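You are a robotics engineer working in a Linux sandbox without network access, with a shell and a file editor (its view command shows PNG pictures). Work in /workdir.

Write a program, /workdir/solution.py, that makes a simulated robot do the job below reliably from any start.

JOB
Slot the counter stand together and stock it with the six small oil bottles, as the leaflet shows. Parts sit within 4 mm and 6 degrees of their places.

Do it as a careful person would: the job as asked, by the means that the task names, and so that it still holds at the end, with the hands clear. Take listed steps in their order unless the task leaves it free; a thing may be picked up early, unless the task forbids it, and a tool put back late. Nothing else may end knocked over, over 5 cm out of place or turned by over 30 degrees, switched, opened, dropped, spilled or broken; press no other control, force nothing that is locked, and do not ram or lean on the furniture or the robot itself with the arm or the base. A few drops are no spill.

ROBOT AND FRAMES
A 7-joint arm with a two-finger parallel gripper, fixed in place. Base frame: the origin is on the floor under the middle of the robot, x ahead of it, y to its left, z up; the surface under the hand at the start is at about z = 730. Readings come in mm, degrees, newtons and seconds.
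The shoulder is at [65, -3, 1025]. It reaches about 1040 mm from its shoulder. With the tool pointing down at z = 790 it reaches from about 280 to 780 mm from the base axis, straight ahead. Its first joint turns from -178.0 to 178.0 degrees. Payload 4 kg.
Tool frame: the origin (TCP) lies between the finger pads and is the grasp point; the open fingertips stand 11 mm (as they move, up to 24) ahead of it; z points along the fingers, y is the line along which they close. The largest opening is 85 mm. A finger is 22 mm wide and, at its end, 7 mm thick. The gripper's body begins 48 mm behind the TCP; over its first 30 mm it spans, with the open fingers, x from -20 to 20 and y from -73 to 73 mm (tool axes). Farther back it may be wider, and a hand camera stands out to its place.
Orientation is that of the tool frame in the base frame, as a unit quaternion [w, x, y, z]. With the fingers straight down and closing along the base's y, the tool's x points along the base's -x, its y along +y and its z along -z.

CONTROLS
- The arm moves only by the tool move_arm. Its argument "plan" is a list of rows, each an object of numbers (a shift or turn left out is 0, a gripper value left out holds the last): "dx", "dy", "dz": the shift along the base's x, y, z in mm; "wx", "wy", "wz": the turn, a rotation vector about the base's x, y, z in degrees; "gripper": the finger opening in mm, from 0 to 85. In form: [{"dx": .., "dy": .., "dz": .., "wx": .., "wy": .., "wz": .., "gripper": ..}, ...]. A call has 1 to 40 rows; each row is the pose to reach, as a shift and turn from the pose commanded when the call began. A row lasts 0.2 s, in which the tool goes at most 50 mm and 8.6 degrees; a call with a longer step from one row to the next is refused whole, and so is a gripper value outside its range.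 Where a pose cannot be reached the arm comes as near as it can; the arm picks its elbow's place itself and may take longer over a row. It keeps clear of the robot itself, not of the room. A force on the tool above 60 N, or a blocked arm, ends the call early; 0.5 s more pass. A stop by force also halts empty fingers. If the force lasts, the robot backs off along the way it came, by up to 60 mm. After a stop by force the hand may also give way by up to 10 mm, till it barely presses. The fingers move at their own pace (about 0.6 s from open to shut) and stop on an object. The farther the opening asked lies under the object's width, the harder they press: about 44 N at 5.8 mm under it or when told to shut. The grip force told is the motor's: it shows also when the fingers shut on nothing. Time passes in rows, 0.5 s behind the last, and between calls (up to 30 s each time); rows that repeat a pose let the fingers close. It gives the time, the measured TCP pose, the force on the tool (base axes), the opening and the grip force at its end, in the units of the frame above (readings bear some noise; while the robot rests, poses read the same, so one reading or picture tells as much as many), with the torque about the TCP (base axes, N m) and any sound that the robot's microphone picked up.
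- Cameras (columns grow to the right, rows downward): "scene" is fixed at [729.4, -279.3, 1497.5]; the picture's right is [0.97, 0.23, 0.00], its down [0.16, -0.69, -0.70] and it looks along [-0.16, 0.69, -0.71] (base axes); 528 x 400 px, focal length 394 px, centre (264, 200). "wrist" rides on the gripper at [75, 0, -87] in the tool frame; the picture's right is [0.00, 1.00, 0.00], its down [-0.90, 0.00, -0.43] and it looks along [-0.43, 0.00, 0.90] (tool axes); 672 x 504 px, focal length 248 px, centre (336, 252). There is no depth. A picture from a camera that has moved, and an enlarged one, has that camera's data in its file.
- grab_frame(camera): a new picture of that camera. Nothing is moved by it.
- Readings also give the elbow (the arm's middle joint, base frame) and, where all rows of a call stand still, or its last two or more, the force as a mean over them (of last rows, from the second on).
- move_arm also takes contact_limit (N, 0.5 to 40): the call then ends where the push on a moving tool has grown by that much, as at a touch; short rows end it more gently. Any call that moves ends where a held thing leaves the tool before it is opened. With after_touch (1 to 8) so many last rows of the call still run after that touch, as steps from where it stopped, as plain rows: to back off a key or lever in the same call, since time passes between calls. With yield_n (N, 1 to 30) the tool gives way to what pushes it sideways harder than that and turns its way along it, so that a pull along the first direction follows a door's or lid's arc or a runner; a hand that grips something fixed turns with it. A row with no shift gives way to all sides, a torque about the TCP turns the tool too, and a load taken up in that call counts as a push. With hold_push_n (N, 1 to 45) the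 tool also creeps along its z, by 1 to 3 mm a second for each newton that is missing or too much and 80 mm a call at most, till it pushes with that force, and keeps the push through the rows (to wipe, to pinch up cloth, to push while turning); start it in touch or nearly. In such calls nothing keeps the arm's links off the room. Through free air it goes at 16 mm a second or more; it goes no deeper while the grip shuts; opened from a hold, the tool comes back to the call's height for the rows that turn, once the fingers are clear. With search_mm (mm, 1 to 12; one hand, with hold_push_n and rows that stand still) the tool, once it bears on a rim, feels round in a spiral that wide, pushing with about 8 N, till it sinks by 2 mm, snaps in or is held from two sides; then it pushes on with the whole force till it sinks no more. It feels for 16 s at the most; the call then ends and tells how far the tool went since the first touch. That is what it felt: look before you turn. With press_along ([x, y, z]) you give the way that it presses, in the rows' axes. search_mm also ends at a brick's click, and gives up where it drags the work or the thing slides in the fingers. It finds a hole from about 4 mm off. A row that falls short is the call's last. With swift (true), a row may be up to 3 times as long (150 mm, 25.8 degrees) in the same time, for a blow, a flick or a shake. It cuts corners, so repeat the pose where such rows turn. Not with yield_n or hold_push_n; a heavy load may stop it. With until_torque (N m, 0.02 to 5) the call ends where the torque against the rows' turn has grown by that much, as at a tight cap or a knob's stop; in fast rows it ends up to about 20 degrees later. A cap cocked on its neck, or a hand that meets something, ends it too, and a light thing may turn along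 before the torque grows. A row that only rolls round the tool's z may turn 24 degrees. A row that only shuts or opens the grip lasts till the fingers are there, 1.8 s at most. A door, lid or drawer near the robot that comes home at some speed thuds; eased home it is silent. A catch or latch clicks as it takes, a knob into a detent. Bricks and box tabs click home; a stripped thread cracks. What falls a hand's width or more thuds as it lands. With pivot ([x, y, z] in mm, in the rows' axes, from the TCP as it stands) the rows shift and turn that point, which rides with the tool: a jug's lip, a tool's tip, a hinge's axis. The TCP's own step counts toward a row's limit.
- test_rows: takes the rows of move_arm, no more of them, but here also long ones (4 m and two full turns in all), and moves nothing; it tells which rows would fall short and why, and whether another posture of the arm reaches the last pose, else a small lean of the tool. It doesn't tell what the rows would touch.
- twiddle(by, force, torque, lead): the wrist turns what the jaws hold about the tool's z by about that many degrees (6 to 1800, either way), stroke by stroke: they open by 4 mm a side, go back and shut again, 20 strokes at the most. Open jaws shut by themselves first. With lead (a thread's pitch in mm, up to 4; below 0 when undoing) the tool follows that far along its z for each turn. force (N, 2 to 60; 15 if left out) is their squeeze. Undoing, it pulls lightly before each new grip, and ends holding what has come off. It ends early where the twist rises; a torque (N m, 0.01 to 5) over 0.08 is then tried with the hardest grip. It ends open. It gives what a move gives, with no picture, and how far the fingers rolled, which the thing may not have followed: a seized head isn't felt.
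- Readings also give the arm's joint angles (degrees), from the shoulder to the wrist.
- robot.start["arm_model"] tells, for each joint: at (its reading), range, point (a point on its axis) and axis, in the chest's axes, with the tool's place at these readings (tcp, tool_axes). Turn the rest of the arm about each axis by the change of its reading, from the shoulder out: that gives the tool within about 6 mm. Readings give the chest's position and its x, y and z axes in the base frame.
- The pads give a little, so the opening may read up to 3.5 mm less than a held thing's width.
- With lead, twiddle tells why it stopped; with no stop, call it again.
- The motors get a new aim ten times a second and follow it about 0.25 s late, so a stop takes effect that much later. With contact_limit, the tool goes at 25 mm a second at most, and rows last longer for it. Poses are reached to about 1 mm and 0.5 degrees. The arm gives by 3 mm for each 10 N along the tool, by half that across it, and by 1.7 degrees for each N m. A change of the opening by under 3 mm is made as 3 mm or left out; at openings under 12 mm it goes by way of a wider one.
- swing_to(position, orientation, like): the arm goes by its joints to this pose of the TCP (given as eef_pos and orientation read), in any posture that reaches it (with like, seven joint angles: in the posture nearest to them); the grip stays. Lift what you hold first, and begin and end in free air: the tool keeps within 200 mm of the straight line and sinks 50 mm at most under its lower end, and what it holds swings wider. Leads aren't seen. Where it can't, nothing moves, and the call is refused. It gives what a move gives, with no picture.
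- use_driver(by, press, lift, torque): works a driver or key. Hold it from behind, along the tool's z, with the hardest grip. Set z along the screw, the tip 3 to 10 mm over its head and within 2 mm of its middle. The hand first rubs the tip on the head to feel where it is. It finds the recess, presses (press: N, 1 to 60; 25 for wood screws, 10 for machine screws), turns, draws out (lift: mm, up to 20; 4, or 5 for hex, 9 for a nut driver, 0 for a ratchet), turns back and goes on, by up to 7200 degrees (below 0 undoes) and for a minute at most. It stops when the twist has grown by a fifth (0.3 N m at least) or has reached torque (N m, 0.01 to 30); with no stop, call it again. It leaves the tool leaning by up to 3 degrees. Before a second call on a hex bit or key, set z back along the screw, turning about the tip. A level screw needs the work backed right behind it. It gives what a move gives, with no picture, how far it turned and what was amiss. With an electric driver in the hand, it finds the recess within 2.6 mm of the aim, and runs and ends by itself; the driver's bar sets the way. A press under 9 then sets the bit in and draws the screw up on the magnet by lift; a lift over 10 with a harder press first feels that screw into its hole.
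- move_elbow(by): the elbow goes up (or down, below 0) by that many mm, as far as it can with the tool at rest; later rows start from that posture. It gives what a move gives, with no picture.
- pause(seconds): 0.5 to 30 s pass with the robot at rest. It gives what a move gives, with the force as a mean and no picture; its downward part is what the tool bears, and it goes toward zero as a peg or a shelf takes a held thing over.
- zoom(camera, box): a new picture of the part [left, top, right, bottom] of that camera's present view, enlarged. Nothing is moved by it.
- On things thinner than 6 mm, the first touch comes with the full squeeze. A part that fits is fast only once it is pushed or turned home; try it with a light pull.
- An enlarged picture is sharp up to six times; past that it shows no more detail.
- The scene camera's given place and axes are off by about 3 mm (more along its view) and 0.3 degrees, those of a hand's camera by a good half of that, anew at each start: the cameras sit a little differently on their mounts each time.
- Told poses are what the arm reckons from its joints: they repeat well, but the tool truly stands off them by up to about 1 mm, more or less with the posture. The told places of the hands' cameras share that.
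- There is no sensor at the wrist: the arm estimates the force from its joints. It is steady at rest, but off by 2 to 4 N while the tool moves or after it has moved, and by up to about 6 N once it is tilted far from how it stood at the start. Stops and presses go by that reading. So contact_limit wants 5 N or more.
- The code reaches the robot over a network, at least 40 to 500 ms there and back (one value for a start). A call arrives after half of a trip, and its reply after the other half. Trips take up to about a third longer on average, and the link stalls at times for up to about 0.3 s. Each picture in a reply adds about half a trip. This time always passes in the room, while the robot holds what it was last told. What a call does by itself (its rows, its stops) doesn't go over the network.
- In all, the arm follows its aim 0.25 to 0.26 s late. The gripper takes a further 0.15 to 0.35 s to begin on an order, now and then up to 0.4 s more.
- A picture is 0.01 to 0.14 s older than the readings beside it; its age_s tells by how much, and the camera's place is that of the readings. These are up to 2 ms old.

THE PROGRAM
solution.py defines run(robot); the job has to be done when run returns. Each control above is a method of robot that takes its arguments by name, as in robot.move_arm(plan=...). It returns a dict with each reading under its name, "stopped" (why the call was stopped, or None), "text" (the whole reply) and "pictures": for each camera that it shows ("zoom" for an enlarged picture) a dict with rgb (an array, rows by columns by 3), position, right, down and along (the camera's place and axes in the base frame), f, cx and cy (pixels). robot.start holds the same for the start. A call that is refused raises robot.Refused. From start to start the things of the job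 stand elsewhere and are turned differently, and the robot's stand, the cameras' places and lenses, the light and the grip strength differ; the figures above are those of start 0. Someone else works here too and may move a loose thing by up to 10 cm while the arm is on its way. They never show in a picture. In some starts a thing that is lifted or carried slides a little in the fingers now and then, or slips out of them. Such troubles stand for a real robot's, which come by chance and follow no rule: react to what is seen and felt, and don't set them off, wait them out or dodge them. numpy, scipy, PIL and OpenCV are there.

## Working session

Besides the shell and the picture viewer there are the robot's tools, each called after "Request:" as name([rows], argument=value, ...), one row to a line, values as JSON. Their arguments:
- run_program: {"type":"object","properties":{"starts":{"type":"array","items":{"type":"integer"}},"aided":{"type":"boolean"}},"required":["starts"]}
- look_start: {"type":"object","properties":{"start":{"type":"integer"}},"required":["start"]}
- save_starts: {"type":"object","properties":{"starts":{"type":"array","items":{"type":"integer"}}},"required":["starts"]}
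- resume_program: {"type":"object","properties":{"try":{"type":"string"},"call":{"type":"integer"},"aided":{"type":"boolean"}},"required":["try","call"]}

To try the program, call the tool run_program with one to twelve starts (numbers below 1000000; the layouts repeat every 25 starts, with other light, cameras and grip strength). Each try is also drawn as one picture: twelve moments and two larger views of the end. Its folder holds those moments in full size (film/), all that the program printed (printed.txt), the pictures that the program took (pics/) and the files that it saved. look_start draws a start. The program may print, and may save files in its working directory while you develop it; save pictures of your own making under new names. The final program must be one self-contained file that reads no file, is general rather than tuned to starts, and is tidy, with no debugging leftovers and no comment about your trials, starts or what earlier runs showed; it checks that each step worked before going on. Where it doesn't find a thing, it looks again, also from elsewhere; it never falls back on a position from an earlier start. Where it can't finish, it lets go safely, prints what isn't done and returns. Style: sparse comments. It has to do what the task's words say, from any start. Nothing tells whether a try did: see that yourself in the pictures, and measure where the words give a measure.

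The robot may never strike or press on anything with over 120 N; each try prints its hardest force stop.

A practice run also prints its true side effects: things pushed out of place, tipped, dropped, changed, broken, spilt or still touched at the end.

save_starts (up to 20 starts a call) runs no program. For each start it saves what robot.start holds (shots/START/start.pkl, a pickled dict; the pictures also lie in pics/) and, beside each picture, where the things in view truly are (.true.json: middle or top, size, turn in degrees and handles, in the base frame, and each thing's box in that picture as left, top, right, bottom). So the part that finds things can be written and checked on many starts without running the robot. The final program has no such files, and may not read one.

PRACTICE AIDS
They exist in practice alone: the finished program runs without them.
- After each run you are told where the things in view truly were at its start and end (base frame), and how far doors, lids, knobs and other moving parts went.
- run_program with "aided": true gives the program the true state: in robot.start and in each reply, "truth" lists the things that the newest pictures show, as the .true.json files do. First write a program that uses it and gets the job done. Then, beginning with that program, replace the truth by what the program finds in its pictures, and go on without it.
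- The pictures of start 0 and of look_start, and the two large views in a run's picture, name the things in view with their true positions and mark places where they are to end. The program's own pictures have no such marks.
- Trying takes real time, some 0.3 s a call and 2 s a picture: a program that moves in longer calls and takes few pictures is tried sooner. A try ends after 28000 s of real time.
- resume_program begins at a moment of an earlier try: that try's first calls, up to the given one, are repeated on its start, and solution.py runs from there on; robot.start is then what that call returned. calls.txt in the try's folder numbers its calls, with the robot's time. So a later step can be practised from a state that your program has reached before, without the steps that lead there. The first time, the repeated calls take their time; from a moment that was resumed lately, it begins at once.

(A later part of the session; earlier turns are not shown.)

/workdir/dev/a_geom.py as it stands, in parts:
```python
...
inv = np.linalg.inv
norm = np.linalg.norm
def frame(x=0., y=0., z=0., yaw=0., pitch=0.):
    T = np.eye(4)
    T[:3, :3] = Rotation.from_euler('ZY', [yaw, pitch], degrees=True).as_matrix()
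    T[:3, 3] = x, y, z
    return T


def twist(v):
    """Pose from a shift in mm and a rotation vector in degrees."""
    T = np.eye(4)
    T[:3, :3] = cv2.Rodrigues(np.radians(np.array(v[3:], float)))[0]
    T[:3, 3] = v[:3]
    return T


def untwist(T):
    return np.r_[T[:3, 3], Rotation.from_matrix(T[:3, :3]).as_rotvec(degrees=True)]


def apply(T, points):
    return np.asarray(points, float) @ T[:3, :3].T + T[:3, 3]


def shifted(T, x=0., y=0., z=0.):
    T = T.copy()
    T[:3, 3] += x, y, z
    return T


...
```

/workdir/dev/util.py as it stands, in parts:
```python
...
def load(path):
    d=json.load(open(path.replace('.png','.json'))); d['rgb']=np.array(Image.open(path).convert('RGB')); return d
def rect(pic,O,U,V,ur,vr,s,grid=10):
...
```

Request:
run_program(starts=[0,1,4], aided=true)

```text
start 0: the program ran to its end; ended at 65 s after 41 calls; force stops 0; side effects: none; picture: runs/007_start0/film.png
truly, at the start (base frame, mm): stand foot middle [587.0, 397.0, 740.0], turned -54.0 degrees; side panel middle [444.0, 526.0, 845.0], turned -34.0 degrees; side panel middle [686.0, 240.0, 845.0], turned -55.0 degrees; cross brace middle [410.0, 549.0, 760.0], turned 56.0 degrees; yellow price rail middle [375.0, 573.0, 756.0], turned 56.0 degrees; green price rail middle [734.0, 171.0, 756.0], turned 35.0 degrees; sign board middle [710.0, 206.0, 769.0], turned 35.0 degrees; bottle shelf middle [330.0, 312.0, 736.0], turned -54.0 degrees; small palm oil bottle middle [219.0, 440.0, 788.0], turned 34.0 degrees; small palm oil bottle middle [343.0, 675.0, 788.0], turned 120.0 degrees; small palm oil bottle middle [278.0, 570.0, 788.0], turned 38.0 degrees; bottle shelf middle [520.0, 136.0, 736.0], turned -40.0 degrees; small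 coconut oil bottle middle [715.0, 55.0, 788.0], turned -65.0 degrees; small coconut oil bottle middle [880.0, 211.0, 788.0], turned 133.0 degrees; small coconut oil bottle middle [614.0, 17.0, 788.0], turned -113.0 degrees; pan rest middle [98.0, 622.0, 807.0], turned -135.0 degrees
truly, at the end (base frame, mm): stand foot middle [587.0, 397.0, 740.0], turned -54.0 degrees; side panel middle [444.0, 526.0, 845.0], turned -34.0 degrees; side panel middle [686.0, 240.0, 845.0], turned -55.0 degrees; cross brace middle [410.0, 549.0, 760.0], turned 56.0 degrees; yellow price rail middle [375.0, 573.0, 756.0], turned 56.0 degrees; green price rail middle [734.0, 171.0, 756.0], turned 35.0 degrees; sign board middle [710.0, 206.0, 769.0], turned 35.0 degrees; bottle shelf middle [330.0, 312.0, 736.0], turned -54.0 degrees; small palm oil bottle middle [219.0, 440.0, 788.0], turned 34.0 degrees; small palm oil bottle middle [278.0, 570.0, 788.0], turned 38.0 degrees; bottle shelf middle [520.0, 136.0, 736.0], turned -40.0 degrees; small coconut oil bottle middle [715.0, 55.0, 788.0], turned -65.0 degrees; small coconut oil bottle middle [880.0, 211.0, 788.0], turned 133.0 degrees; small coconut oil bottle middle [614.0, 17.0, 788.0], turned -113.0 degrees; board holder middle [410.0, 549.0, 742.0], turned -34.0 degrees; board holder middle [710.0, 206.0, 742.0], turned -55.0 degrees
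[-0.1   0.12  0.2  -0.1  -0.06  0.21] [75.1, 19.2, 17.8, 77.4, -5.7, 84.3, 5.3] None
[-0.   -0.45 -0.31  0.29 -0.01 -0.38] [30.9, 25.8, 40.6, 71.8, -20.6, 73.6, 15.3] None
[-0.19  1.23 -0.36 -0.41  0.26  0.25] [55.3, 24.2, 29.9, 71.9, -14.0, 71.9, 10.0] None
[-0.52 -0.26  0.48  0.17 -0.27  0.05] [79.6, 23.8, 21.0, 71.2, -10.5, 71.9, 7.5] None
[-0.98 -0.27 -0.3   0.16 -0.01 -0.14] [51.7, 52.4, 49.6, 40.5, -37.4, 97.3, -119.6] None
[ 0.07 -0.24 -0.3  -0.11  0.01  0.02] [47.6, 50.3, 34.6, 39.8, -25.9, 95.0, -34.2] None
[-0.14 -0.48  0.5   0.    0.    0.1 ] [42.8, 48.7, 18.5, 40.0, -13.8, 92.7, 50.9] None
[ 0.02  0.13 -0.3  -0.12 -0.11  0.02] [37.6, 48.4, 2.3, 39.5, -1.7, 91.9, 135.9] None
[ 0.53 -0.02 -0.09  0.08  0.35 -0.16] [52.9, 34.2, 28.5, 75.2, -23.2, 50.0, 16.2] None
[ 0.04 -0.1   0.2   0.08 -0.31  0.06] [45.3, 37.4, 16.6, 62.7, 5.4, 79.8, 94.1] None
[ 0.11  0.19 -0.07 -0.32  0.06 -0.08] [40.4, 36.5, 3.2, 63.3, -17.3, 80.2, 92.3] None
[-0.03  0.36  0.5   0.36 -0.05  0.12] [67.1, 42.6, 49.8, 61.1, -31.3, 88.1, -78.2] None
[ 0.19  0.18 -0.46 -0.06 -0.05 -0.05] [48.7, 42.4, 27.6, 55.3, -15.3, 100.7, 10.9] None

start 1: the program ran to its end; ended at 64 s after 42 calls; force stops 0; side effects: none; picture: runs/007_start1/film.png
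truly, at the start (base frame, mm): stand foot middle [508.0, 387.0, 740.0], turned -37.0 degrees; side panel middle [395.0, 527.0, 845.0], turned -41.0 degrees; side panel middle [611.0, 246.0, 845.0], turned -45.0 degrees; cross brace middle [364.0, 554.0, 760.0], turned 49.0 degrees; yellow price rail middle [332.0, 582.0, 756.0], turned 49.0 degrees; green price rail middle [670.0, 187.0, 756.0], turned 45.0 degrees; sign board middle [641.0, 216.0, 769.0], turned 45.0 degrees; bottle shelf middle [219.0, 414.0, 736.0], turned -44.0 degrees; small palm oil bottle middle [249.0, 728.0, 788.0], turned -92.0 degrees; small palm oil bottle middle [204.0, 584.0, 788.0], turned -141.0 degrees; small palm oil bottle middle [429.0, 725.0, 788.0], turned 40.0 degrees; bottle shelf middle [432.0, 228.0, 736.0], turned -45.0 degrees; small coconut oil bottle middle [667.0, 77.0, 788.0], turned 178.0 degrees; small coconut oil bottle middle [752.0, 141.0, 788.0], turned -125.0 degrees; small coconut oil bottle middle [811.0, 351.0, 788.0], turned 85.0 degrees; board holder middle [641.0, 216.0, 742.0], turned -45.0 degrees
truly, at the end (base frame, mm): stand foot middle [508.0, 387.0, 740.0], turned -37.0 degrees; side panel middle [395.0, 527.0, 845.0], turned -41.0 degrees; side panel middle [611.0, 246.0, 845.0], turned -45.0 degrees; cross brace middle [364.0, 554.0, 760.0], turned 49.0 degrees; yellow price rail middle [332.0, 582.0, 756.0], turned 49.0 degrees; green price rail middle [670.0, 187.0, 756.0], turned 45.0 degrees; sign board middle [641.0, 216.0, 769.0], turned 45.0 degrees; bottle shelf middle [219.0, 414.0, 736.0], turned -44.0 degrees; small palm oil bottle middle [249.0, 728.0, 788.0], turned -92.0 degrees; small palm oil bottle middle [204.0, 584.0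, 788.0], turned -141.0 degrees; small palm oil bottle middle [429.0, 725.0, 788.0], turned 40.0 degrees; bottle shelf middle [432.0, 228.0, 736.0], turned -45.0 degrees; small coconut oil bottle middle [667.0, 77.0, 788.0], turned 178.0 degrees; small coconut oil bottle middle [752.0, 141.0, 788.0], turned -125.0 degrees; small coconut oil bottle middle [811.0, 351.0, 788.0], turned 85.0 degrees; board holder middle [641.0, 216.0, 742.0], turned -45.0 degrees
[-0.24 -0.31 -0.1   0.14 -0.08  0.13] [24.1, 19.4, -6.9, 76.7, 2.2, 84.2, -2.0] None
[-0.28 -1.    0.44 -0.12 -0.12 -0.19] [10.9, 23.3, 0.1, 70.8, -0.1, 70.9, 0.3] None
[-0.14  1.09 -0.97 -0.06  0.31  0.07] [33.7, 23.5, -11.1, 70.9, 5.4, 70.7, -3.7] None
[-0.08  0.45  0.39 -0.24 -0.21  0.17] [57.8, 25.1, -21.6, 69.9, 11.2, 72.0, -7.9] None
[0.44 0.47 0.   0.17 0.16 0.03] [47.9, 41.6, 16.5, 53.8, -10.6, 85.9, -128.8] None
[ 0.36 -0.53 -0.6   0.11 -0.   -0.39] [39.5, 41.6, -2.8, 53.0, 1.8, 85.4, -45.5] None
[-0.29  0.12  0.2   0.01  0.16  0.28] [31.8, 43.2, -21.5, 52.7, 14.5, 86.2, 36.7] None
[ 0.    0.   -0.2  -0.35 -0.22  0.18] [25.3, 46.3, -39.7, 52.6, 27.5, 88.4, 120.0] None
[ 0.5  -0.03  0.23  0.14  0.03 -0.4 ] [34.4, 28.6, -9.8, 82.3, 7.0, 44.6, -4.6] None
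[ 0.01 -0.17  0.31  0.17  0.14  0.16] [27.1, 34.4, -25.9, 71.0, 29.3, 81.2, 75.9] None
[-0.11 -0.48 -0.03  0.04  0.02  0.08] [22.1, 36.2, -37.3, 71.6, 6.6, 75.0, 76.1] None
[ 0.04 -0.92  0.3   0.01 -0.26  0.  ] [53.7, 32.2, 9.3, 69.3, -5.3, 78.9, -93.9] None
[-0.15 -0.08  0.14 -0.19 -0.02 -0.12] [35.3, 35.9, -10.8, 65.3, 5.5, 94.3, -4.2] None

start 4: the program ran to its end; ended at 62 s after 41 calls; force stops 0; side effects: none; picture: runs/007_start4/film.png
truly, at the start (base frame, mm): stand foot middle [599.0, 266.0, 740.0], turned -137.0 degrees; side panel middle [462.0, 429.0, 845.0], turned -27.0 degrees; side panel middle [731.0, 159.0, 845.0], turned -52.0 degrees; cross brace middle [425.0, 449.0, 760.0], turned 63.0 degrees; yellow price rail middle [388.0, 468.0, 756.0], turned 63.0 degrees; green price rail middle [783.0, 93.0, 756.0], turned 38.0 degrees; sign board middle [757.0, 126.0, 769.0], turned 38.0 degrees; bottle shelf middle [340.0, 274.0, 736.0], turned -46.0 degrees; small palm oil bottle middle [212.0, 414.0, 788.0], turned -150.0 degrees; small palm oil bottle middle [130.0, 422.0, 788.0], turned -30.0 degrees; small palm oil bottle middle [337.0, 614.0, 788.0], turned 58.0 degrees; bottle shelf middle [529.0, 38.0, 736.0], turned -55.0 degrees; small coconut oil bottle middle [664.0, -75.0, 788.0], turned 4.0 degrees; small coconut oil bottle middle [955.0, 192.0, 788.0], turned 159.0 degrees; small coconut oil bottle middle [896.0, 58.0, 788.0], turned 172.0 degrees; board holder middle [425.0, 449.0, 742.0], turned -27.0 degrees
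truly, at the end (base frame, mm): stand foot middle [599.0, 266.0, 740.0], turned -137.0 degrees; side panel middle [462.0, 429.0, 845.0], turned -27.0 degrees; side panel middle [731.0, 159.0, 845.0], turned -52.0 degrees; cross brace middle [425.0, 449.0, 760.0], turned 63.0 degrees; yellow price rail middle [388.0, 468.0, 756.0], turned 63.0 degrees; green price rail middle [783.0, 93.0, 756.0], turned 38.0 degrees; sign board middle [757.0, 126.0, 769.0], turned 38.0 degrees; bottle shelf middle [340.0, 274.0, 736.0], turned -46.0 degrees; small palm oil bottle middle [212.0, 414.0, 788.0], turned -150.0 degrees; small palm oil bottle middle [130.0, 422.0, 788.0], turned -30.0 degrees; small palm oil bottle middle [337.0, 614.0, 788.0], turned 58.0 degrees; bottle shelf middle [529.0, 38.0, 736.0], turned -55.0 degrees; small coconut oil bottle middle [664.0, -75.0, 788.0], turned 4.0 degrees; small coconut oil bottle middle [955.0, 192.0, 788.0], turned 159.0 degrees; small coconut oil bottle middle [896.0, 58.0, 788.0], turned 172.0 degrees; board holder middle [425.0, 449.0, 742.0], turned -27.0 degrees
[-0.12 -0.56 -0.1   0.11  0.04 -0.05] [57.7, 19.2, 18.2, 77.5, -6.1, 84.3, 5.7] None
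[ 0.36  0.2   0.61 -0.29 -0.04 -0.19] [18.4, 25.3, 36.8, 71.8, -17.9, 72.8, 13.2] None
[-0.42 -0.05 -0.84  0.24  0.05  0.19] [43.4, 24.2, 28.6, 71.6, -14.3, 72.3, 10.3] None
[-0.22 -0.03 -0.27 -0.35 -0.05  0.3 ] [67.2, 23.5, 17.6, 71.2, -8.1, 71.4, 5.7] None
[ 0.19 -0.38  0.5   0.57 -0.01 -0.18] [45.4, 47.7, 50.6, 52.2, -34.7, 91.9, -116.3] None
[-0.32 -0.63  0.   -0.34  0.06 -0.09] [39.1, 44.8, 32.5, 50.8, -22.0, 89.3, -33.2] None
[-0.47  0.79  0.    0.09  0.07  0.07] [31.5, 43.2, 13.6, 50.5, -9.3, 87.3, 50.2] None
[ 0.79  0.79  0.1  -0.09  0.13  0.02] [24.2, 43.2, -4.9, 50.1, 3.2, 86.7, 133.3] None
[-0.37  0.83  1.15  0.03  0.03 -0.26] [40.8, 30.0, 24.0, 81.6, -18.5, 46.6, 14.1] None
[-0.48  0.19  0.23 -0.09 -0.21  0.23] [31.9, 33.0, 9.5, 69.9, 10.3, 77.1, 89.7] None
[ 0.16 -0.38 -0.58  0.27 -0.01 -0.07] [25.9, 32.8, -3.2, 70.0, -13.7, 77.2, 90.9] None
[-0.12  0.33 -1.   -0.1   0.06 -0.14] [56.4, 37.3, 43.6, 67.9, -24.8, 83.9, -80.0] None
[-0.09 -0.54  0.33  0.21 -0.05  0.02] [36.9, 37.4, 21.8, 63.6, -11.0, 96.2, 8.9] None
```

```bash
ls /workdir/runs /workdir/runs/007*
```

```text
/workdir/runs:
002_start0
003_start0
004_start0
005_start0
006_start0
007_start0
007_start1
007_start4

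/workdir/runs/007_start0:
calls.txt
film
film.png
log.pkl
pics
printed.txt
solution.py

/workdir/runs/007_start1:
calls.txt
film
film.png
log.pkl
pics
printed.txt
solution.py

/workdir/runs/007_start4:
calls.txt
film
film.png
log.pkl
pics
printed.txt
solution.py
```

```bash
cd /workdir; cat > dev/b_shapes.py <<'E'

# ---------------------------------------------------------------- shapes

def edge(a, b, n1, n2, step=3.):
    """Samples along an edge: point, direction and the normals of the two faces."""
    a, b = np.array(a, float), np.array(b, float)
    length = norm(b - a)
    if length < 3.5:
        return []
    n = max(1, int((length - 2) / step))
    return [(a + (b - a) * (1 + (length - 2) * (i + .5) / n) / length, (b - a) / length, n1, n2)
            for i in range(n)]


def prism(profile, axis, low, high):
    """Edges of a counter-clockwise outline drawn out along the axis (1: y, 2: z)."""
    def lift(p, c):
        return np.insert(np.array(p, float), axis, c)
    pts = np.array(profile, float)
    runs = np.roll(pts, -1, 0) - pts
    normals = runs[:, ::-1] * (1, -1) / norm(runs, axis=1)[:, None]
    out = []
    for i, p in enumerate(pts):
        side = lift(normals[i], 0)
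        for c, way in ((low, -1), (high, 1)):
            out += edge(lift(p, c), lift(p + runs[i], c), side, lift((0, 0), way))
        turn = runs[i - 1, 0] * runs[i, 1] - runs[i - 1, 1] * runs[i, 0]
        if turn > 0 and min(norm(runs[i - 1]), norm(runs[i])) > 3.5:
            out += edge(lift(p, low), lift(p, high), lift(normals[i - 1], 0), side, 2.)
    return out


def circle(x, radius, z, n, outward=1, up=1):
    out = []
    for a in np.arange(n) * 2 * np.pi / n:
        r = np.array([np.cos(a), np.sin(a), 0.])
        out.append((r * radius + (x, 0, z), np.array([-r[1], r[0], 0.]), r * outward, np.array([0., 0., up])))
    return out


def rectangle(x0, x1, y0, y1):
    return [(x0, y0), (x1, y0), (x1, y1), (x0, y1)]


def corners(box):
    return np.array(list(itertools.product(*np.reshape(box, (3, 2)))), float)


def disc(radius, *heights):
    return np.array([s[0] for z in heights for s in circle(0, radius, z, 16)])


class Shape:
    """Edges to fit, boxes (x0, x1, y0, y1, z0, z1) that fill the body, and its coloured patches."""

    def __init__(self, name, colour, edges, boxes, patches=None):
        self.name, self.colour = name, colour
        self.points, self.tangents, self.n1, self.n2 = (np.array(c, float) for c in zip(*edges))
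        self.boxes = np.array(boxes, float)
        self.patches = patches or [corners(b) for b in boxes]
        self.low, self.high = self.boxes[:, 0::2].min(0), self.boxes[:, 1::2].max(0)


SPAN, BOARD_END = 95., 113.
FOOT_HEIGHT, TAB = 20., 12.
POCKETS = (-55., 0., 55.)


def make_foot():
    edges = prism(rectangle(-125, 125, -95, 95), 2, 0, FOOT_HEIGHT)
    edges = [e for e in edges if e[0][2] > 1]
    for x in (-SPAN, SPAN):
        slot = rectangle(x - 5.1, x + 5.1, -45.6, 45.6)[::-1]
        edges += [e for e in prism(slot, 2, 0, FOOT_HEIGHT) if e[0][2] > FOOT_HEIGHT - 1]
    return Shape('foot', 'brown', edges, [(-125, 125, -95, 95, 0, FOOT_HEIGHT)])


def make_panel():
    def fork(x, top):
        return [(x + 11, top - 1.5), (x + 9.5, top), (x + 5.1, top), (x + 3.6, top - 1.5), (x + 3.6, top - 14),
                (x - 3.6, top - 14), (x - 3.6, top - 1.5), (x - 5.1, top), (x - 9.5, top), (x - 11, top - 1.5)]
    outline = ([(-89, TAB), (-45, TAB), (-45, 1.5), (-43.5, 0), (43.5, 0), (45, 1.5), (45, TAB), (89, TAB)]
               + fork(78, 207) + [(67, 74), (44.1, 74), (42.6, 72.5), (42.6, 47), (35.4, 47), (35.4, 72.5),
                                  (33.9, 74), (11, 74)] + fork(0, 112) + [(-11, 32), (-67, 32)] + fork(-78, 70))
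    blocks = [(-45, 45, 0, TAB), (-89, 89, TAB, 32), (-89, -67, 32, 70), (-11, 11, 32, 112),
              (11, 67, 32, 74), (67, 89, 32, 207)]
    return Shape('side panel', 'red', prism(outline, 1, -4.5, 4.5),
                 [(x0, x1, -4.5, 4.5, z0, z1) for x0, x1, z0, z1 in blocks])


def make_board(name, colour, height, notch):
    outline = [(-BOARD_END, 0)]
    for x in (-SPAN, SPAN):
        outline += [(x - 6.6, 0), (x - 5.1, 1.5), (x - 5.1, notch), (x + 5.1, notch), (x + 5.1, 1.5), (x + 6.6, 0)]
    outline += [(BOARD_END, 0), (BOARD_END, height - 2), (BOARD_END - 2, height),
                (2 - BOARD_END, height), (-BOARD_END, height - 2)]
    shape = Shape(name, colour, prism(outline, 1, -3, 3), [(-BOARD_END, BOARD_END, -3, 3, 0, height)])
    shape.notch = notch
    return shape


def make_shelf():
    edges = prism(rectangle(-105, 105, -27, 27), 2, 6, 12)
    for x in POCKETS:
        edges += circle(x, 20., 12, 36, outward=-1)
    return Shape('shelf', 'white', edges, [(-105, 105, -27, 27, 6, 12), (-89, 89, -26, 26, 0, 6)])


def make_bottle(name, colour):
    edges = circle(0, 12.5, 116, 40) + circle(0, 19, 36, 48, up=0) + circle(0, 19, 74, 48, up=0)
    return Shape(name, colour, edges, [(-19, 19, -19, 19, 0, 98), (-12.5, 12.5, -12.5, 12.5, 98, 116)],
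                 [disc(12.5, 102, 116), disc(19, 36, 74)])


FOOT, PANEL, SHELF = make_foot(), make_panel(), make_shelf()
BRACE = make_board('cross brace', 'blue', 36, 18)
GREEN_RAIL = make_board('green rail', 'green', 28, 12)
YELLOW_RAIL = make_board('yellow rail', 'yellow', 28, 12)
SIGN = make_board('sign board', 'black', 55, 12)
GREEN_BOTTLE = make_bottle('green bottle', 'green')
YELLOW_BOTTLE = make_bottle('yellow bottle', 'yellow')

E
cat > dev/c_vision.py <<'E'

# ---------------------------------------------------------------- pictures

class View:
    """One picture with the pose of its camera (x right, y down, z along)."""

    def __init__(self, picture):
        u, _, vt = np.linalg.svd(np.array([picture[k] for k in ('right', 'down', 'along')], float).T)
        self.told = np.eye(4)
        self.told[:3, :3], self.told[:3, 3] = u @ vt, picture['position']
        self.pose = self.told
        self.f, self.centre = picture['f'], np.array([picture['cx'], picture['cy']]) - .5
        self.rgb = np.asarray(picture['rgb'], np.float32)
        self.blockers = []

    def project(self, points, pose=None):
        pose = self.pose if pose is None else pose
        q = (np.asarray(points, float) - pose[:3, 3]) @ pose[:3, :3]
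        return q[..., :2] / np.maximum(q[..., 2:], 1.) * self.f + self.centre

    def shows(self, pixels, margin=0):
        h, w = self.rgb.shape[:2]
        return np.all((pixels >= margin) & (pixels <= (w - 1 - margin, h - 1 - margin)), axis=-1)


def sample(image, pixels):
    pixels = pixels.astype(np.float32)
    return cv2.remap(image, pixels[..., 0], pixels[..., 1], cv2.INTER_LINEAR, borderMode=cv2.BORDER_REPLICATE)


def hidden(points, eye, pose, boxes, grow):
    """Which points the boxes of a body at `pose` hide from the eye."""
    T = inv(pose)
    p = apply(T, points)[:, None]
    d = apply(T, eye) - p
    d[np.abs(d) < 1e-9] = 1e-9
    a, b = (boxes[:, 0::2] - grow - p) / d, (boxes[:, 1::2] + grow - p) / d
    enter, leave = np.minimum(a, b).max(2), np.maximum(a, b).min(2)
    return ((enter < leave) & (leave > 0) & (enter < 1)).any(1)


class Edges:
    """The edges of a shape that a view should show, with the contrast found across each."""

    def __init__(self, view, shape, pose, reach):
        self.view = view
        eye = apply(inv(pose), view.pose[:3, 3])
        ray = eye - shape.points
        distance = norm(ray, axis=1)
        f1, f2 = ((n * ray).sum(1) / distance for n in (shape.n1, shape.n2))
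        keep = np.maximum(f1, f2) > .03
        keep &= ~hidden(shape.points, eye, np.eye(4), shape.boxes, -.3)
        world = apply(pose, shape.points)
        pixels = view.project(world)
        keep &= view.shows(pixels, 4)
        for body, boxes in view.blockers:
            keep[keep] = ~hidden(world[keep], view.pose[:3, 3], body, boxes, 1.)
        self.points, self.pixels, self.scale = shape.points[keep], pixels[keep], view.f / distance[keep]
        self.count = len(self.points)
        if not self.count:
            return
        along = view.project(apply(pose, self.points + shape.tangents[keep] * .1)) - self.pixels
        along /= norm(along, axis=1)[:, None] + 1e-9
        self.normals = along[:, ::-1] * (1, -1)
        outward = view.project(apply(pose, self.points + (shape.n1 + shape.n2)[keep] * .1)) - self.pixels
        self.normals *= np.where((outward * self.normals).sum(1) < 0, -1, 1)[:, None]
        self.outline = np.minimum(f1, f2)[keep] < 0
        self.half = int(min(150, reach * self.scale.max() + 5))
        steps = np.arange(-self.half, self.half + 1)
        lines = self.pixels[:, None] + steps[:, None] * self.normals[:, None]
        self.colours = sum(sample(view.rgb, lines + t * along[:, None]) for t in (-2, -1, 0, 1, 2)) / 5
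        slope = ndimage.gaussian_filter1d(self.colours, 1., axis=1, order=1)
        self.slope = norm(slope, axis=2)
        self.strength = self.slope / (self.slope + 2 + .04 * self.colours.mean(2))

    def offsets(self, pose, camera=None):
        """How far each sample moves across its edge, in pixels."""
        return ((self.view.project(apply(pose, self.points), camera) - self.pixels) * self.normals).sum(1)

    def match(self, pose, gate, camera=None):
        """The likeliest contrast peak within `gate` mm of each sample: its offset and weight."""
        s, rows = self.slope, np.arange(self.count)
        peak = np.zeros_like(s)
        peak[:, 1:-1] = (s[:, 1:-1] > s[:, :-2]) & (s[:, 1:-1] >= s[:, 2:])
        gap = np.arange(-self.half, self.half + 1) - self.offsets(pose, camera)[:, None]
        gap /= np.maximum(gate * self.scale, 1.5)[:, None]
        merit = peak * self.strength ** 2 * np.clip(1 - gap ** 2, 0, 1)
        k = merit.argmax(1).clip(1, s.shape[1] - 2)
        a, b, c = s[rows, k - 1], s[rows, k], s[rows, k + 1]
        offset = k - self.half + np.clip(.5 * (a - c) / np.minimum(a - 2 * b + c, -1e-6), -.5, .5)
        strength = self.strength[rows, k]
        return offset, np.where((merit[rows, k] > 0) & (strength > .25), strength, 0.)

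E
cat > dev/lib.py <<'E'
import sys,pickle,json,glob,os
from PIL import Image
def src(*names):
    return ''.join(open('/workdir/dev/'+n).read() for n in names)
def draw(view,items,sc=1):
    im=cv2.resize(view.rgb.astype(np.uint8),None,fx=sc,fy=sc,interpolation=cv2.INTER_CUBIC)
    for shape,pose in items:
        e=Edges(view,shape,pose,1)
        for p in e.pixels: cv2.circle(im,tuple(np.round(((p+.5)*sc-.5)*16).astype(int)),12,(255,0,255),-1,cv2.LINE_AA,4)
    return im
def mont(ims,nc,out='/tmp/m.png'):
    h=max(i.shape[0] for i in ims); w=max(i.shape[1] for i in ims)
    W=np.zeros((h*((len(ims)+nc-1)//nc),w*nc,3),np.uint8)
    for k,i in enumerate(ims):
        if i.ndim==2: i=np.dstack([i]*3)
        W[(k//nc)*h:(k//nc)*h+i.shape[0],(k%nc)*w:(k%nc)*w+i.shape[1]]=i
    Image.fromarray(W).save(out)
def loadpic(path):
    d=json.load(open(path.replace('.png','.json'))); d['rgb']=np.array(Image.open(path).convert('RGB')); return d
E
cat > dev/t_cal.py <<'E'
exec(open('/workdir/dev/lib.py').read()); exec(src('a_geom.py','b_shapes.py','c_vision.py'))
np.set_printoptions(precision=2,suppress=True,linewidth=170)
MOUNT=frame(75,0,-87,pitch=-25.5)@frame(yaw=90)
HAND=np.array([(-14,14,-62,62,-50,26),(-20,20,-75,75,-80,-20)],float)
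def single(v,pose):
    for gate in (6,3,1.5,.8):
        e=Edges(v,FOOT,pose,gate); o,w=e.match(pose,gate)
        r=least_squares(lambda x:(e.offsets(pose@twist(x))-o)*w,np.zeros(6),loss='soft_l1',f_scale=.3)
        pose=pose@twist(r.x)
    return pose,e,o,w,np.sqrt(np.mean(r.fun**2))
for run in sys.argv[1:]:
    log,tr=pickle.load(open(f'runs/{run}/log.pkl','rb'))
    t=[t for t in tr if t['name']=='stand foot'][0]; F0=frame(*t['centre'][:2],730,t['yaw'])
    D=[];ims=[]
    for L in log:
        if L['tag']=='survey': continue
        v=View(L['pic']); v.blockers=[(v.told@inv(MOUNT),HAND)]
        p,e,o,w,rms=single(v,F0); v.d=np.array(L['rep']['eef_pos'])-(v.told@inv(MOUNT))[:3,3]
        print(L['tag'],untwist(inv(F0)@p),e.count,round(rms,2),v.d); D.append((e,o,w)); ims.append(draw(v,[(FOOT,p)]))
    for n in (5,9):
      for k in (0,1,-1):
        def res(x):
            return np.concatenate([(e.offsets(F0@twist([*x[:3],0,0,x[3]]),shifted(e.view.told,*(k*e.view.d))@twist(x[4:10]))-o)*w for e,o,w in D[:n]]+[x[4:7]*.3,x[7:10]*3])
        r=least_squares(res,np.zeros(10),loss='soft_l1',f_scale=.5)
        print(n,k,r.x,round(np.sqrt(np.mean(r.fun**2)),3))
    mont(ims,3)
E
python3 dev/t_cal.py 007_start0 007_start1 007_start4
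```

```text
cal [-0.7   1.68  3.17  0.03 -0.22  0.35] 325 0.15 [-0.7   0.32 -0.11]
cal [-0.6  -0.29  2.8  -0.04 -0.06  0.38] 381 0.12 [-0.73  0.11  0.14]
cal [ 1.85 -0.21  3.02 -0.09  0.08  0.37] 380 0.12 [-0.99  0.13 -0.08]
cal [ 1.85  1.72  3.03 -0.01  0.06  0.37] 325 0.18 [-0.54  0.25  0.06]
cal [ 0.82 -1.99  1.6   0.25  0.03  0.36] 170 0.12 [-0.86  0.43  0.08]
more [ 0.75  0.56  3.85 -0.1  -0.07  0.34] 224 0.21 [-0.97  0.01  0.11]
more [ 1.35 -3.85 20.24 -6.58 -1.63 -0.24] 180 0.25 [-0.73  0.28 -0.04]
more [-1.11  0.61  2.76  0.35  0.03  0.34] 347 0.22 [-0.79  0.29 -0.06]
more [ 0.55 -0.01  2.51 -0.3  -0.08  0.33] 151 0.25 [-0.97  0.03  0.29]
5 0 [ 0.64  0.79 -0.39  0.32  0.01 -2.19  2.42  0.11 -0.02  0.06] 0.203
5 1 [ 0.    0.28 -0.01  0.39 -0.12 -2.72  1.94  0.01  0.03 -0.01] 0.186
5 -1 [ 1.28  1.3  -0.75  0.24  0.13 -1.6   2.87  0.22 -0.06  0.13] 0.289
9 0 [ 0.59  0.77 -0.39  0.34 -0.1  -2.25  2.42  0.1   0.    0.04] 0.304
9 1 [-0.03  0.24 -0.    0.34 -0.05 -2.26  2.01  0.08  0.    0.03] 0.305
9 -1 [ 1.22  1.31 -0.76  0.34 -0.23 -2.19  2.83  0.12  0.01  0.04] 0.357
cal [-2.63  1.92 -0.24  0.35 -0.12  0.32] 366 0.13 [0.71 0.47 0.03]
cal [-3.22 -1.58  0.02  0.13  0.16  0.35] 352 0.11 [ 0.79  0.64 -0.18]
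cal [ 0.18 -2.26 -0.49 -0.09  0.17  0.32] 368 0.09 [0.84 0.22 0.41]
cal [ 1.08  1.25 -0.1   0.15 -0.06  0.32] 356 0.14 [0.87 0.35 0.03]
cal [-1.46 -2.93 -0.24 -0.32 -0.38  0.33] 126 0.06 [ 1.02  0.77 -0.03]
more [ 1.11 -1.21  0.09 -0.07 -0.14  0.29] 240 0.06 [0.66 0.71 0.21]
more [ -0.87  -1.81  19.79 -11.83  -2.38  -0.56] 182 0.31 [0.84 0.39 0.04]
more [-1.25 -0.2   8.6  -5.64  0.23  0.35] 372 0.33 [1.03 0.42 0.05]
more [-2.07 -2.5  -0.07 -0.04  0.35  0.28] 213 0.13 [ 0.81  0.4  -0.18]
5 0 [-1.15 -0.15 -0.82  0.17 -0.81 -1.81 -0.38  0.12  0.07  0.21] 0.168
5 1 [-0.76  0.66  0.3   0.22 -0.33 -0.81 -1.25  0.22  0.02  0.14] 0.187
5 -1 [-1.54 -0.96 -1.9   0.12 -1.25 -2.89  0.47  0.01  0.12  0.27] 0.244
9 0 [-1.14 -0.16 -0.16  0.13 -0.98 -1.66 -0.94  0.1   0.09  0.26] 0.825
9 1 [-0.76  0.72  0.04  0.16 -0.62 -1.19 -1.    0.17  0.05  0.22] 0.858
9 -1 [-1.52 -1.04 -0.22  0.1  -1.26 -1.91 -0.93  0.06  0.12  0.29] 0.824
cal [-1.61 -1.08 -3.63  0.24 -0.26 -0.31] 355 0.16 [ 1.07 -0.6  -0.02]
cal [-0.01 -3.23 -3.71  0.21  0.27 -0.32] 372 0.13 [ 0.59 -0.46  0.14]
cal [ 2.14 -1.62 -3.46 -0.25  0.28 -0.3 ] 357 0.15 [ 0.8  -0.44  0.12]
cal [ 0.31  0.32 -3.76 -0.22 -0.18 -0.29] 372 0.09 [ 0.75 -0.42 -0.08]
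cal [ 0.31 -2.38 -5.08  0.29  0.68 -0.28] 176 0.18 [ 1.   -0.66 -0.25]
more [ 2.06  0.14 -2.57 -0.31  0.05 -0.26] 281 0.12 [ 0.89 -0.33 -0.05]
more [ 0.84 -0.42 -7.79 -0.87  0.44 -0.28] 114 0.06 [ 1.08 -0.6  -0.09]
more [-1.13 -2.43 -2.99  0.08 -0.09 -0.31] 412 0.16 [ 0.87 -0.27 -0.12]
more [ 1.77 -3.02 -2.52 -0.28  0.3  -0.33] 208 0.09 [ 0.66 -0.35  0.2 ]
5 0 [ 0.21 -1.41 -1.78 -0.35  0.84 -1.88 -2.69 -0.21  0.02  0.07] 0.173
5 1 [-0.05 -0.53 -1.55 -0.48  1.46 -1.3  -2.78 -0.13 -0.09  0.16] 0.241
5 -1 [ 0.47 -2.3  -1.96 -0.23  0.16 -2.51 -2.65 -0.3   0.14 -0.02] 0.208
9 0 [ 0.26 -1.35 -1.73 -0.34  0.9  -2.04 -2.72 -0.24  0.02  0.05] 0.19
9 1 [-0.04 -0.48 -1.73 -0.37  1.06 -2.16 -2.72 -0.25 -0.01  0.06] 0.234
9 -1 [ 0.56 -2.24 -1.73 -0.32  0.68 -1.88 -2.73 -0.22  0.05  0.04] 0.254
```

View /tmp/m.png

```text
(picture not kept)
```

```bash
cd /workdir; cat > dev/t_cal2.py <<'E'
exec(open('/workdir/dev/t_cal.py').read().split('for run in')[0])
for run in sys.argv[1:]:
    log,tr=pickle.load(open(f'runs/{run}/log.pkl','rb'))
    t=[t for t in tr if t['name']=='stand foot'][0]; F0=frame(*t['centre'][:2],730,t['yaw'])
    V=[View(L['pic']) for L in log if L['tag']!='survey']
    for v in V: v.blockers=[(v.told@inv(MOUNT),HAND)]; v.f0=v.f
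    for n,usef in ((4,0),(5,0),(9,0),(9,1)):
        x=np.zeros(11)
        def setx(x):
            for v in V: v.pose=v.told@twist(x[4:10]); v.f=v.f0*(1+x[10]/100)
            return F0@twist([*x[:3],0,0,x[3]])
        for gate in (6,4,2,1,.8):
            p=setx(x); D=[]
            for v in V[:n]:
                e=Edges(v,FOOT,p,gate); D.append((e,*e.match(p,gate)))
            def res(x):
                p=setx(x)
                return np.concatenate([(e.offsets(p)-o)*w for e,o,w in D]+[x[4:7]*.3,x[7:10]*3,[x[2]*.3,x[10]*(.1 if usef else 1e3)]])
            r=least_squares(res,x,loss='soft_l1',f_scale=.5); x=r.x
        print(run,n,usef,x,round(np.sqrt(np.mean(r.fun**2)),3), 'tool frame',MOUNT[:3,:3]@x[4:7])
E
python3 dev/t_cal2.py 007_start0 007_start1 007_start4
cat > /tmp/r.py <<'E'
exec(open('/workdir/dev/t_cal.py').read().split('for run in')[0])
sys.path.insert(0,'dev'); import util
X=twist([-0.1,-2.25,2.42,0.1,0.,0.04])
def pic(f):
    p=loadpic(f); v=View(p); T=shifted(v.told,-.8,.3,0)@X
    p.update(position=T[:3,3],right=T[:3,0],down=T[:3,1],along=T[:3,2]); return p
D='runs/005_start0/pics/'
S=frame(330,312,730,-54)
a=util.rect(pic(D+'035_zoom.png'),apply(S,[0,0,12]),S[:3,0],S[:3,1],(-115,115),(-35,35),7)
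b=util.rect(pic(D+'042_zoom.png'),apply(S,[0,27,0]),S[:3,0],S[:3,2],(-115,0),(-5,25),7)
c=util.rect(pic(D+'043_zoom.png'),apply(S,[0,27,0]),S[:3,0],S[:3,2],(0,115),(-5,25),7)
b2=util.rect(pic(D+'043_zoom.png'),apply(S,[0,27,0]),S[:3,0],S[:3,2],(-115,0),(-5,25),7)
c2=util.rect(pic(D+'042_zoom.png'),apply(S,[0,27,0]),S[:3,0],S[:3,2],(0,115),(-5,25),7)
row=np.hstack([np.maximum(b,b2),np.maximum(c,c2)])
out=[]
for f,c0 in ((D+'044_wrist.png',[219,440,730]),(D+'012_zoom.png',[715,55,730]),('runs/002_start0/pics/006_zoom.png',[278,570,730])):
    p=pic(f) if '005' in f else loadpic(f); d=np.array(c0[:2])-p['position'][:2]; d/=norm(d)
    out.append(util.rect(p,c0,[d[1],-d[0],0],[0,0,1],(-35,35),(-15,130),5))
r3=np.hstack(out); W=max(a.shape[1],row.shape[1])
pad=lambda i:np.pad(i,((0,0),(0,W-i.shape[1]),(0,0)))
Image.fromarray(np.vstack([pad(a),pad(row),pad(r3)])).save('/tmp/m.png')
E
python3 /tmp/r.py
```

```text
007_start0 4 0 [ 0.58  0.79 -0.57  0.43 -0.15 -2.17  2.6   0.12  0.03 -0.04 -0.  ] 0.208 tool frame [ 0.84 -0.15  3.28]
007_start0 5 0 [ 0.64  0.8  -0.39  0.32  0.01 -2.26  2.39  0.1  -0.02  0.06 -0.  ] 0.2 tool frame [1.01 0.01 3.13]
007_start0 9 0 [ 0.61  0.79 -0.71  0.36  0.11 -2.51  2.68  0.08 -0.02  0.01  0.  ] 0.245 tool frame [1.11 0.11 3.5 ]
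007_start0 9 1 [ 0.61  0.79 -0.78  0.36  0.12 -2.77  2.09  0.04 -0.02  0.01  0.2 ] 0.246 tool frame [1.6  0.12 3.08]
007_start1 4 0 [-1.15 -0.15 -0.4  -0.03 -0.61 -1.67 -0.77  0.11 -0.    0.39 -0.  ] 0.172 tool frame [ 1.84 -0.61  0.03]
007_start1 5 0 [-1.15 -0.15 -0.81  0.18 -0.82 -1.73 -0.36  0.13  0.08  0.2  -0.  ] 0.167 tool frame [ 1.72 -0.82  0.42]
007_start1 9 0 [-1.15 -0.14 -0.43  0.13 -0.48 -1.4  -0.66  0.17  0.02  0.23  0.  ] 0.191 tool frame [ 1.54 -0.48  0.01]
007_start1 9 1 [-1.14 -0.14 -0.48  0.13 -0.53 -1.6  -1.14  0.14  0.03  0.23  0.16] 0.191 tool frame [ 1.94 -0.53 -0.34]
007_start4 4 0 [ 0.21 -1.41  0.46 -0.5   1.04 -0.99 -4.73 -0.22 -0.04  0.2  -0.  ] 0.17 tool frame [ 2.92  1.04 -3.84]
007_start4 5 0 [ 0.21 -1.41 -1.77 -0.35  0.84 -1.84 -2.69 -0.21  0.02  0.07 -0.  ] 0.171 tool frame [ 2.82  0.84 -1.63]
007_start4 9 0 [ 0.26 -1.35 -1.74 -0.34  0.88 -2.05 -2.72 -0.24  0.02  0.05 -0.  ] 0.186 tool frame [ 3.02  0.88 -1.57]
007_start4 9 1 [ 0.26 -1.35 -1.63 -0.35  0.93 -1.64 -1.77 -0.18  0.01  0.05 -0.31] 0.184 tool frame [ 2.24  0.93 -0.89]
```

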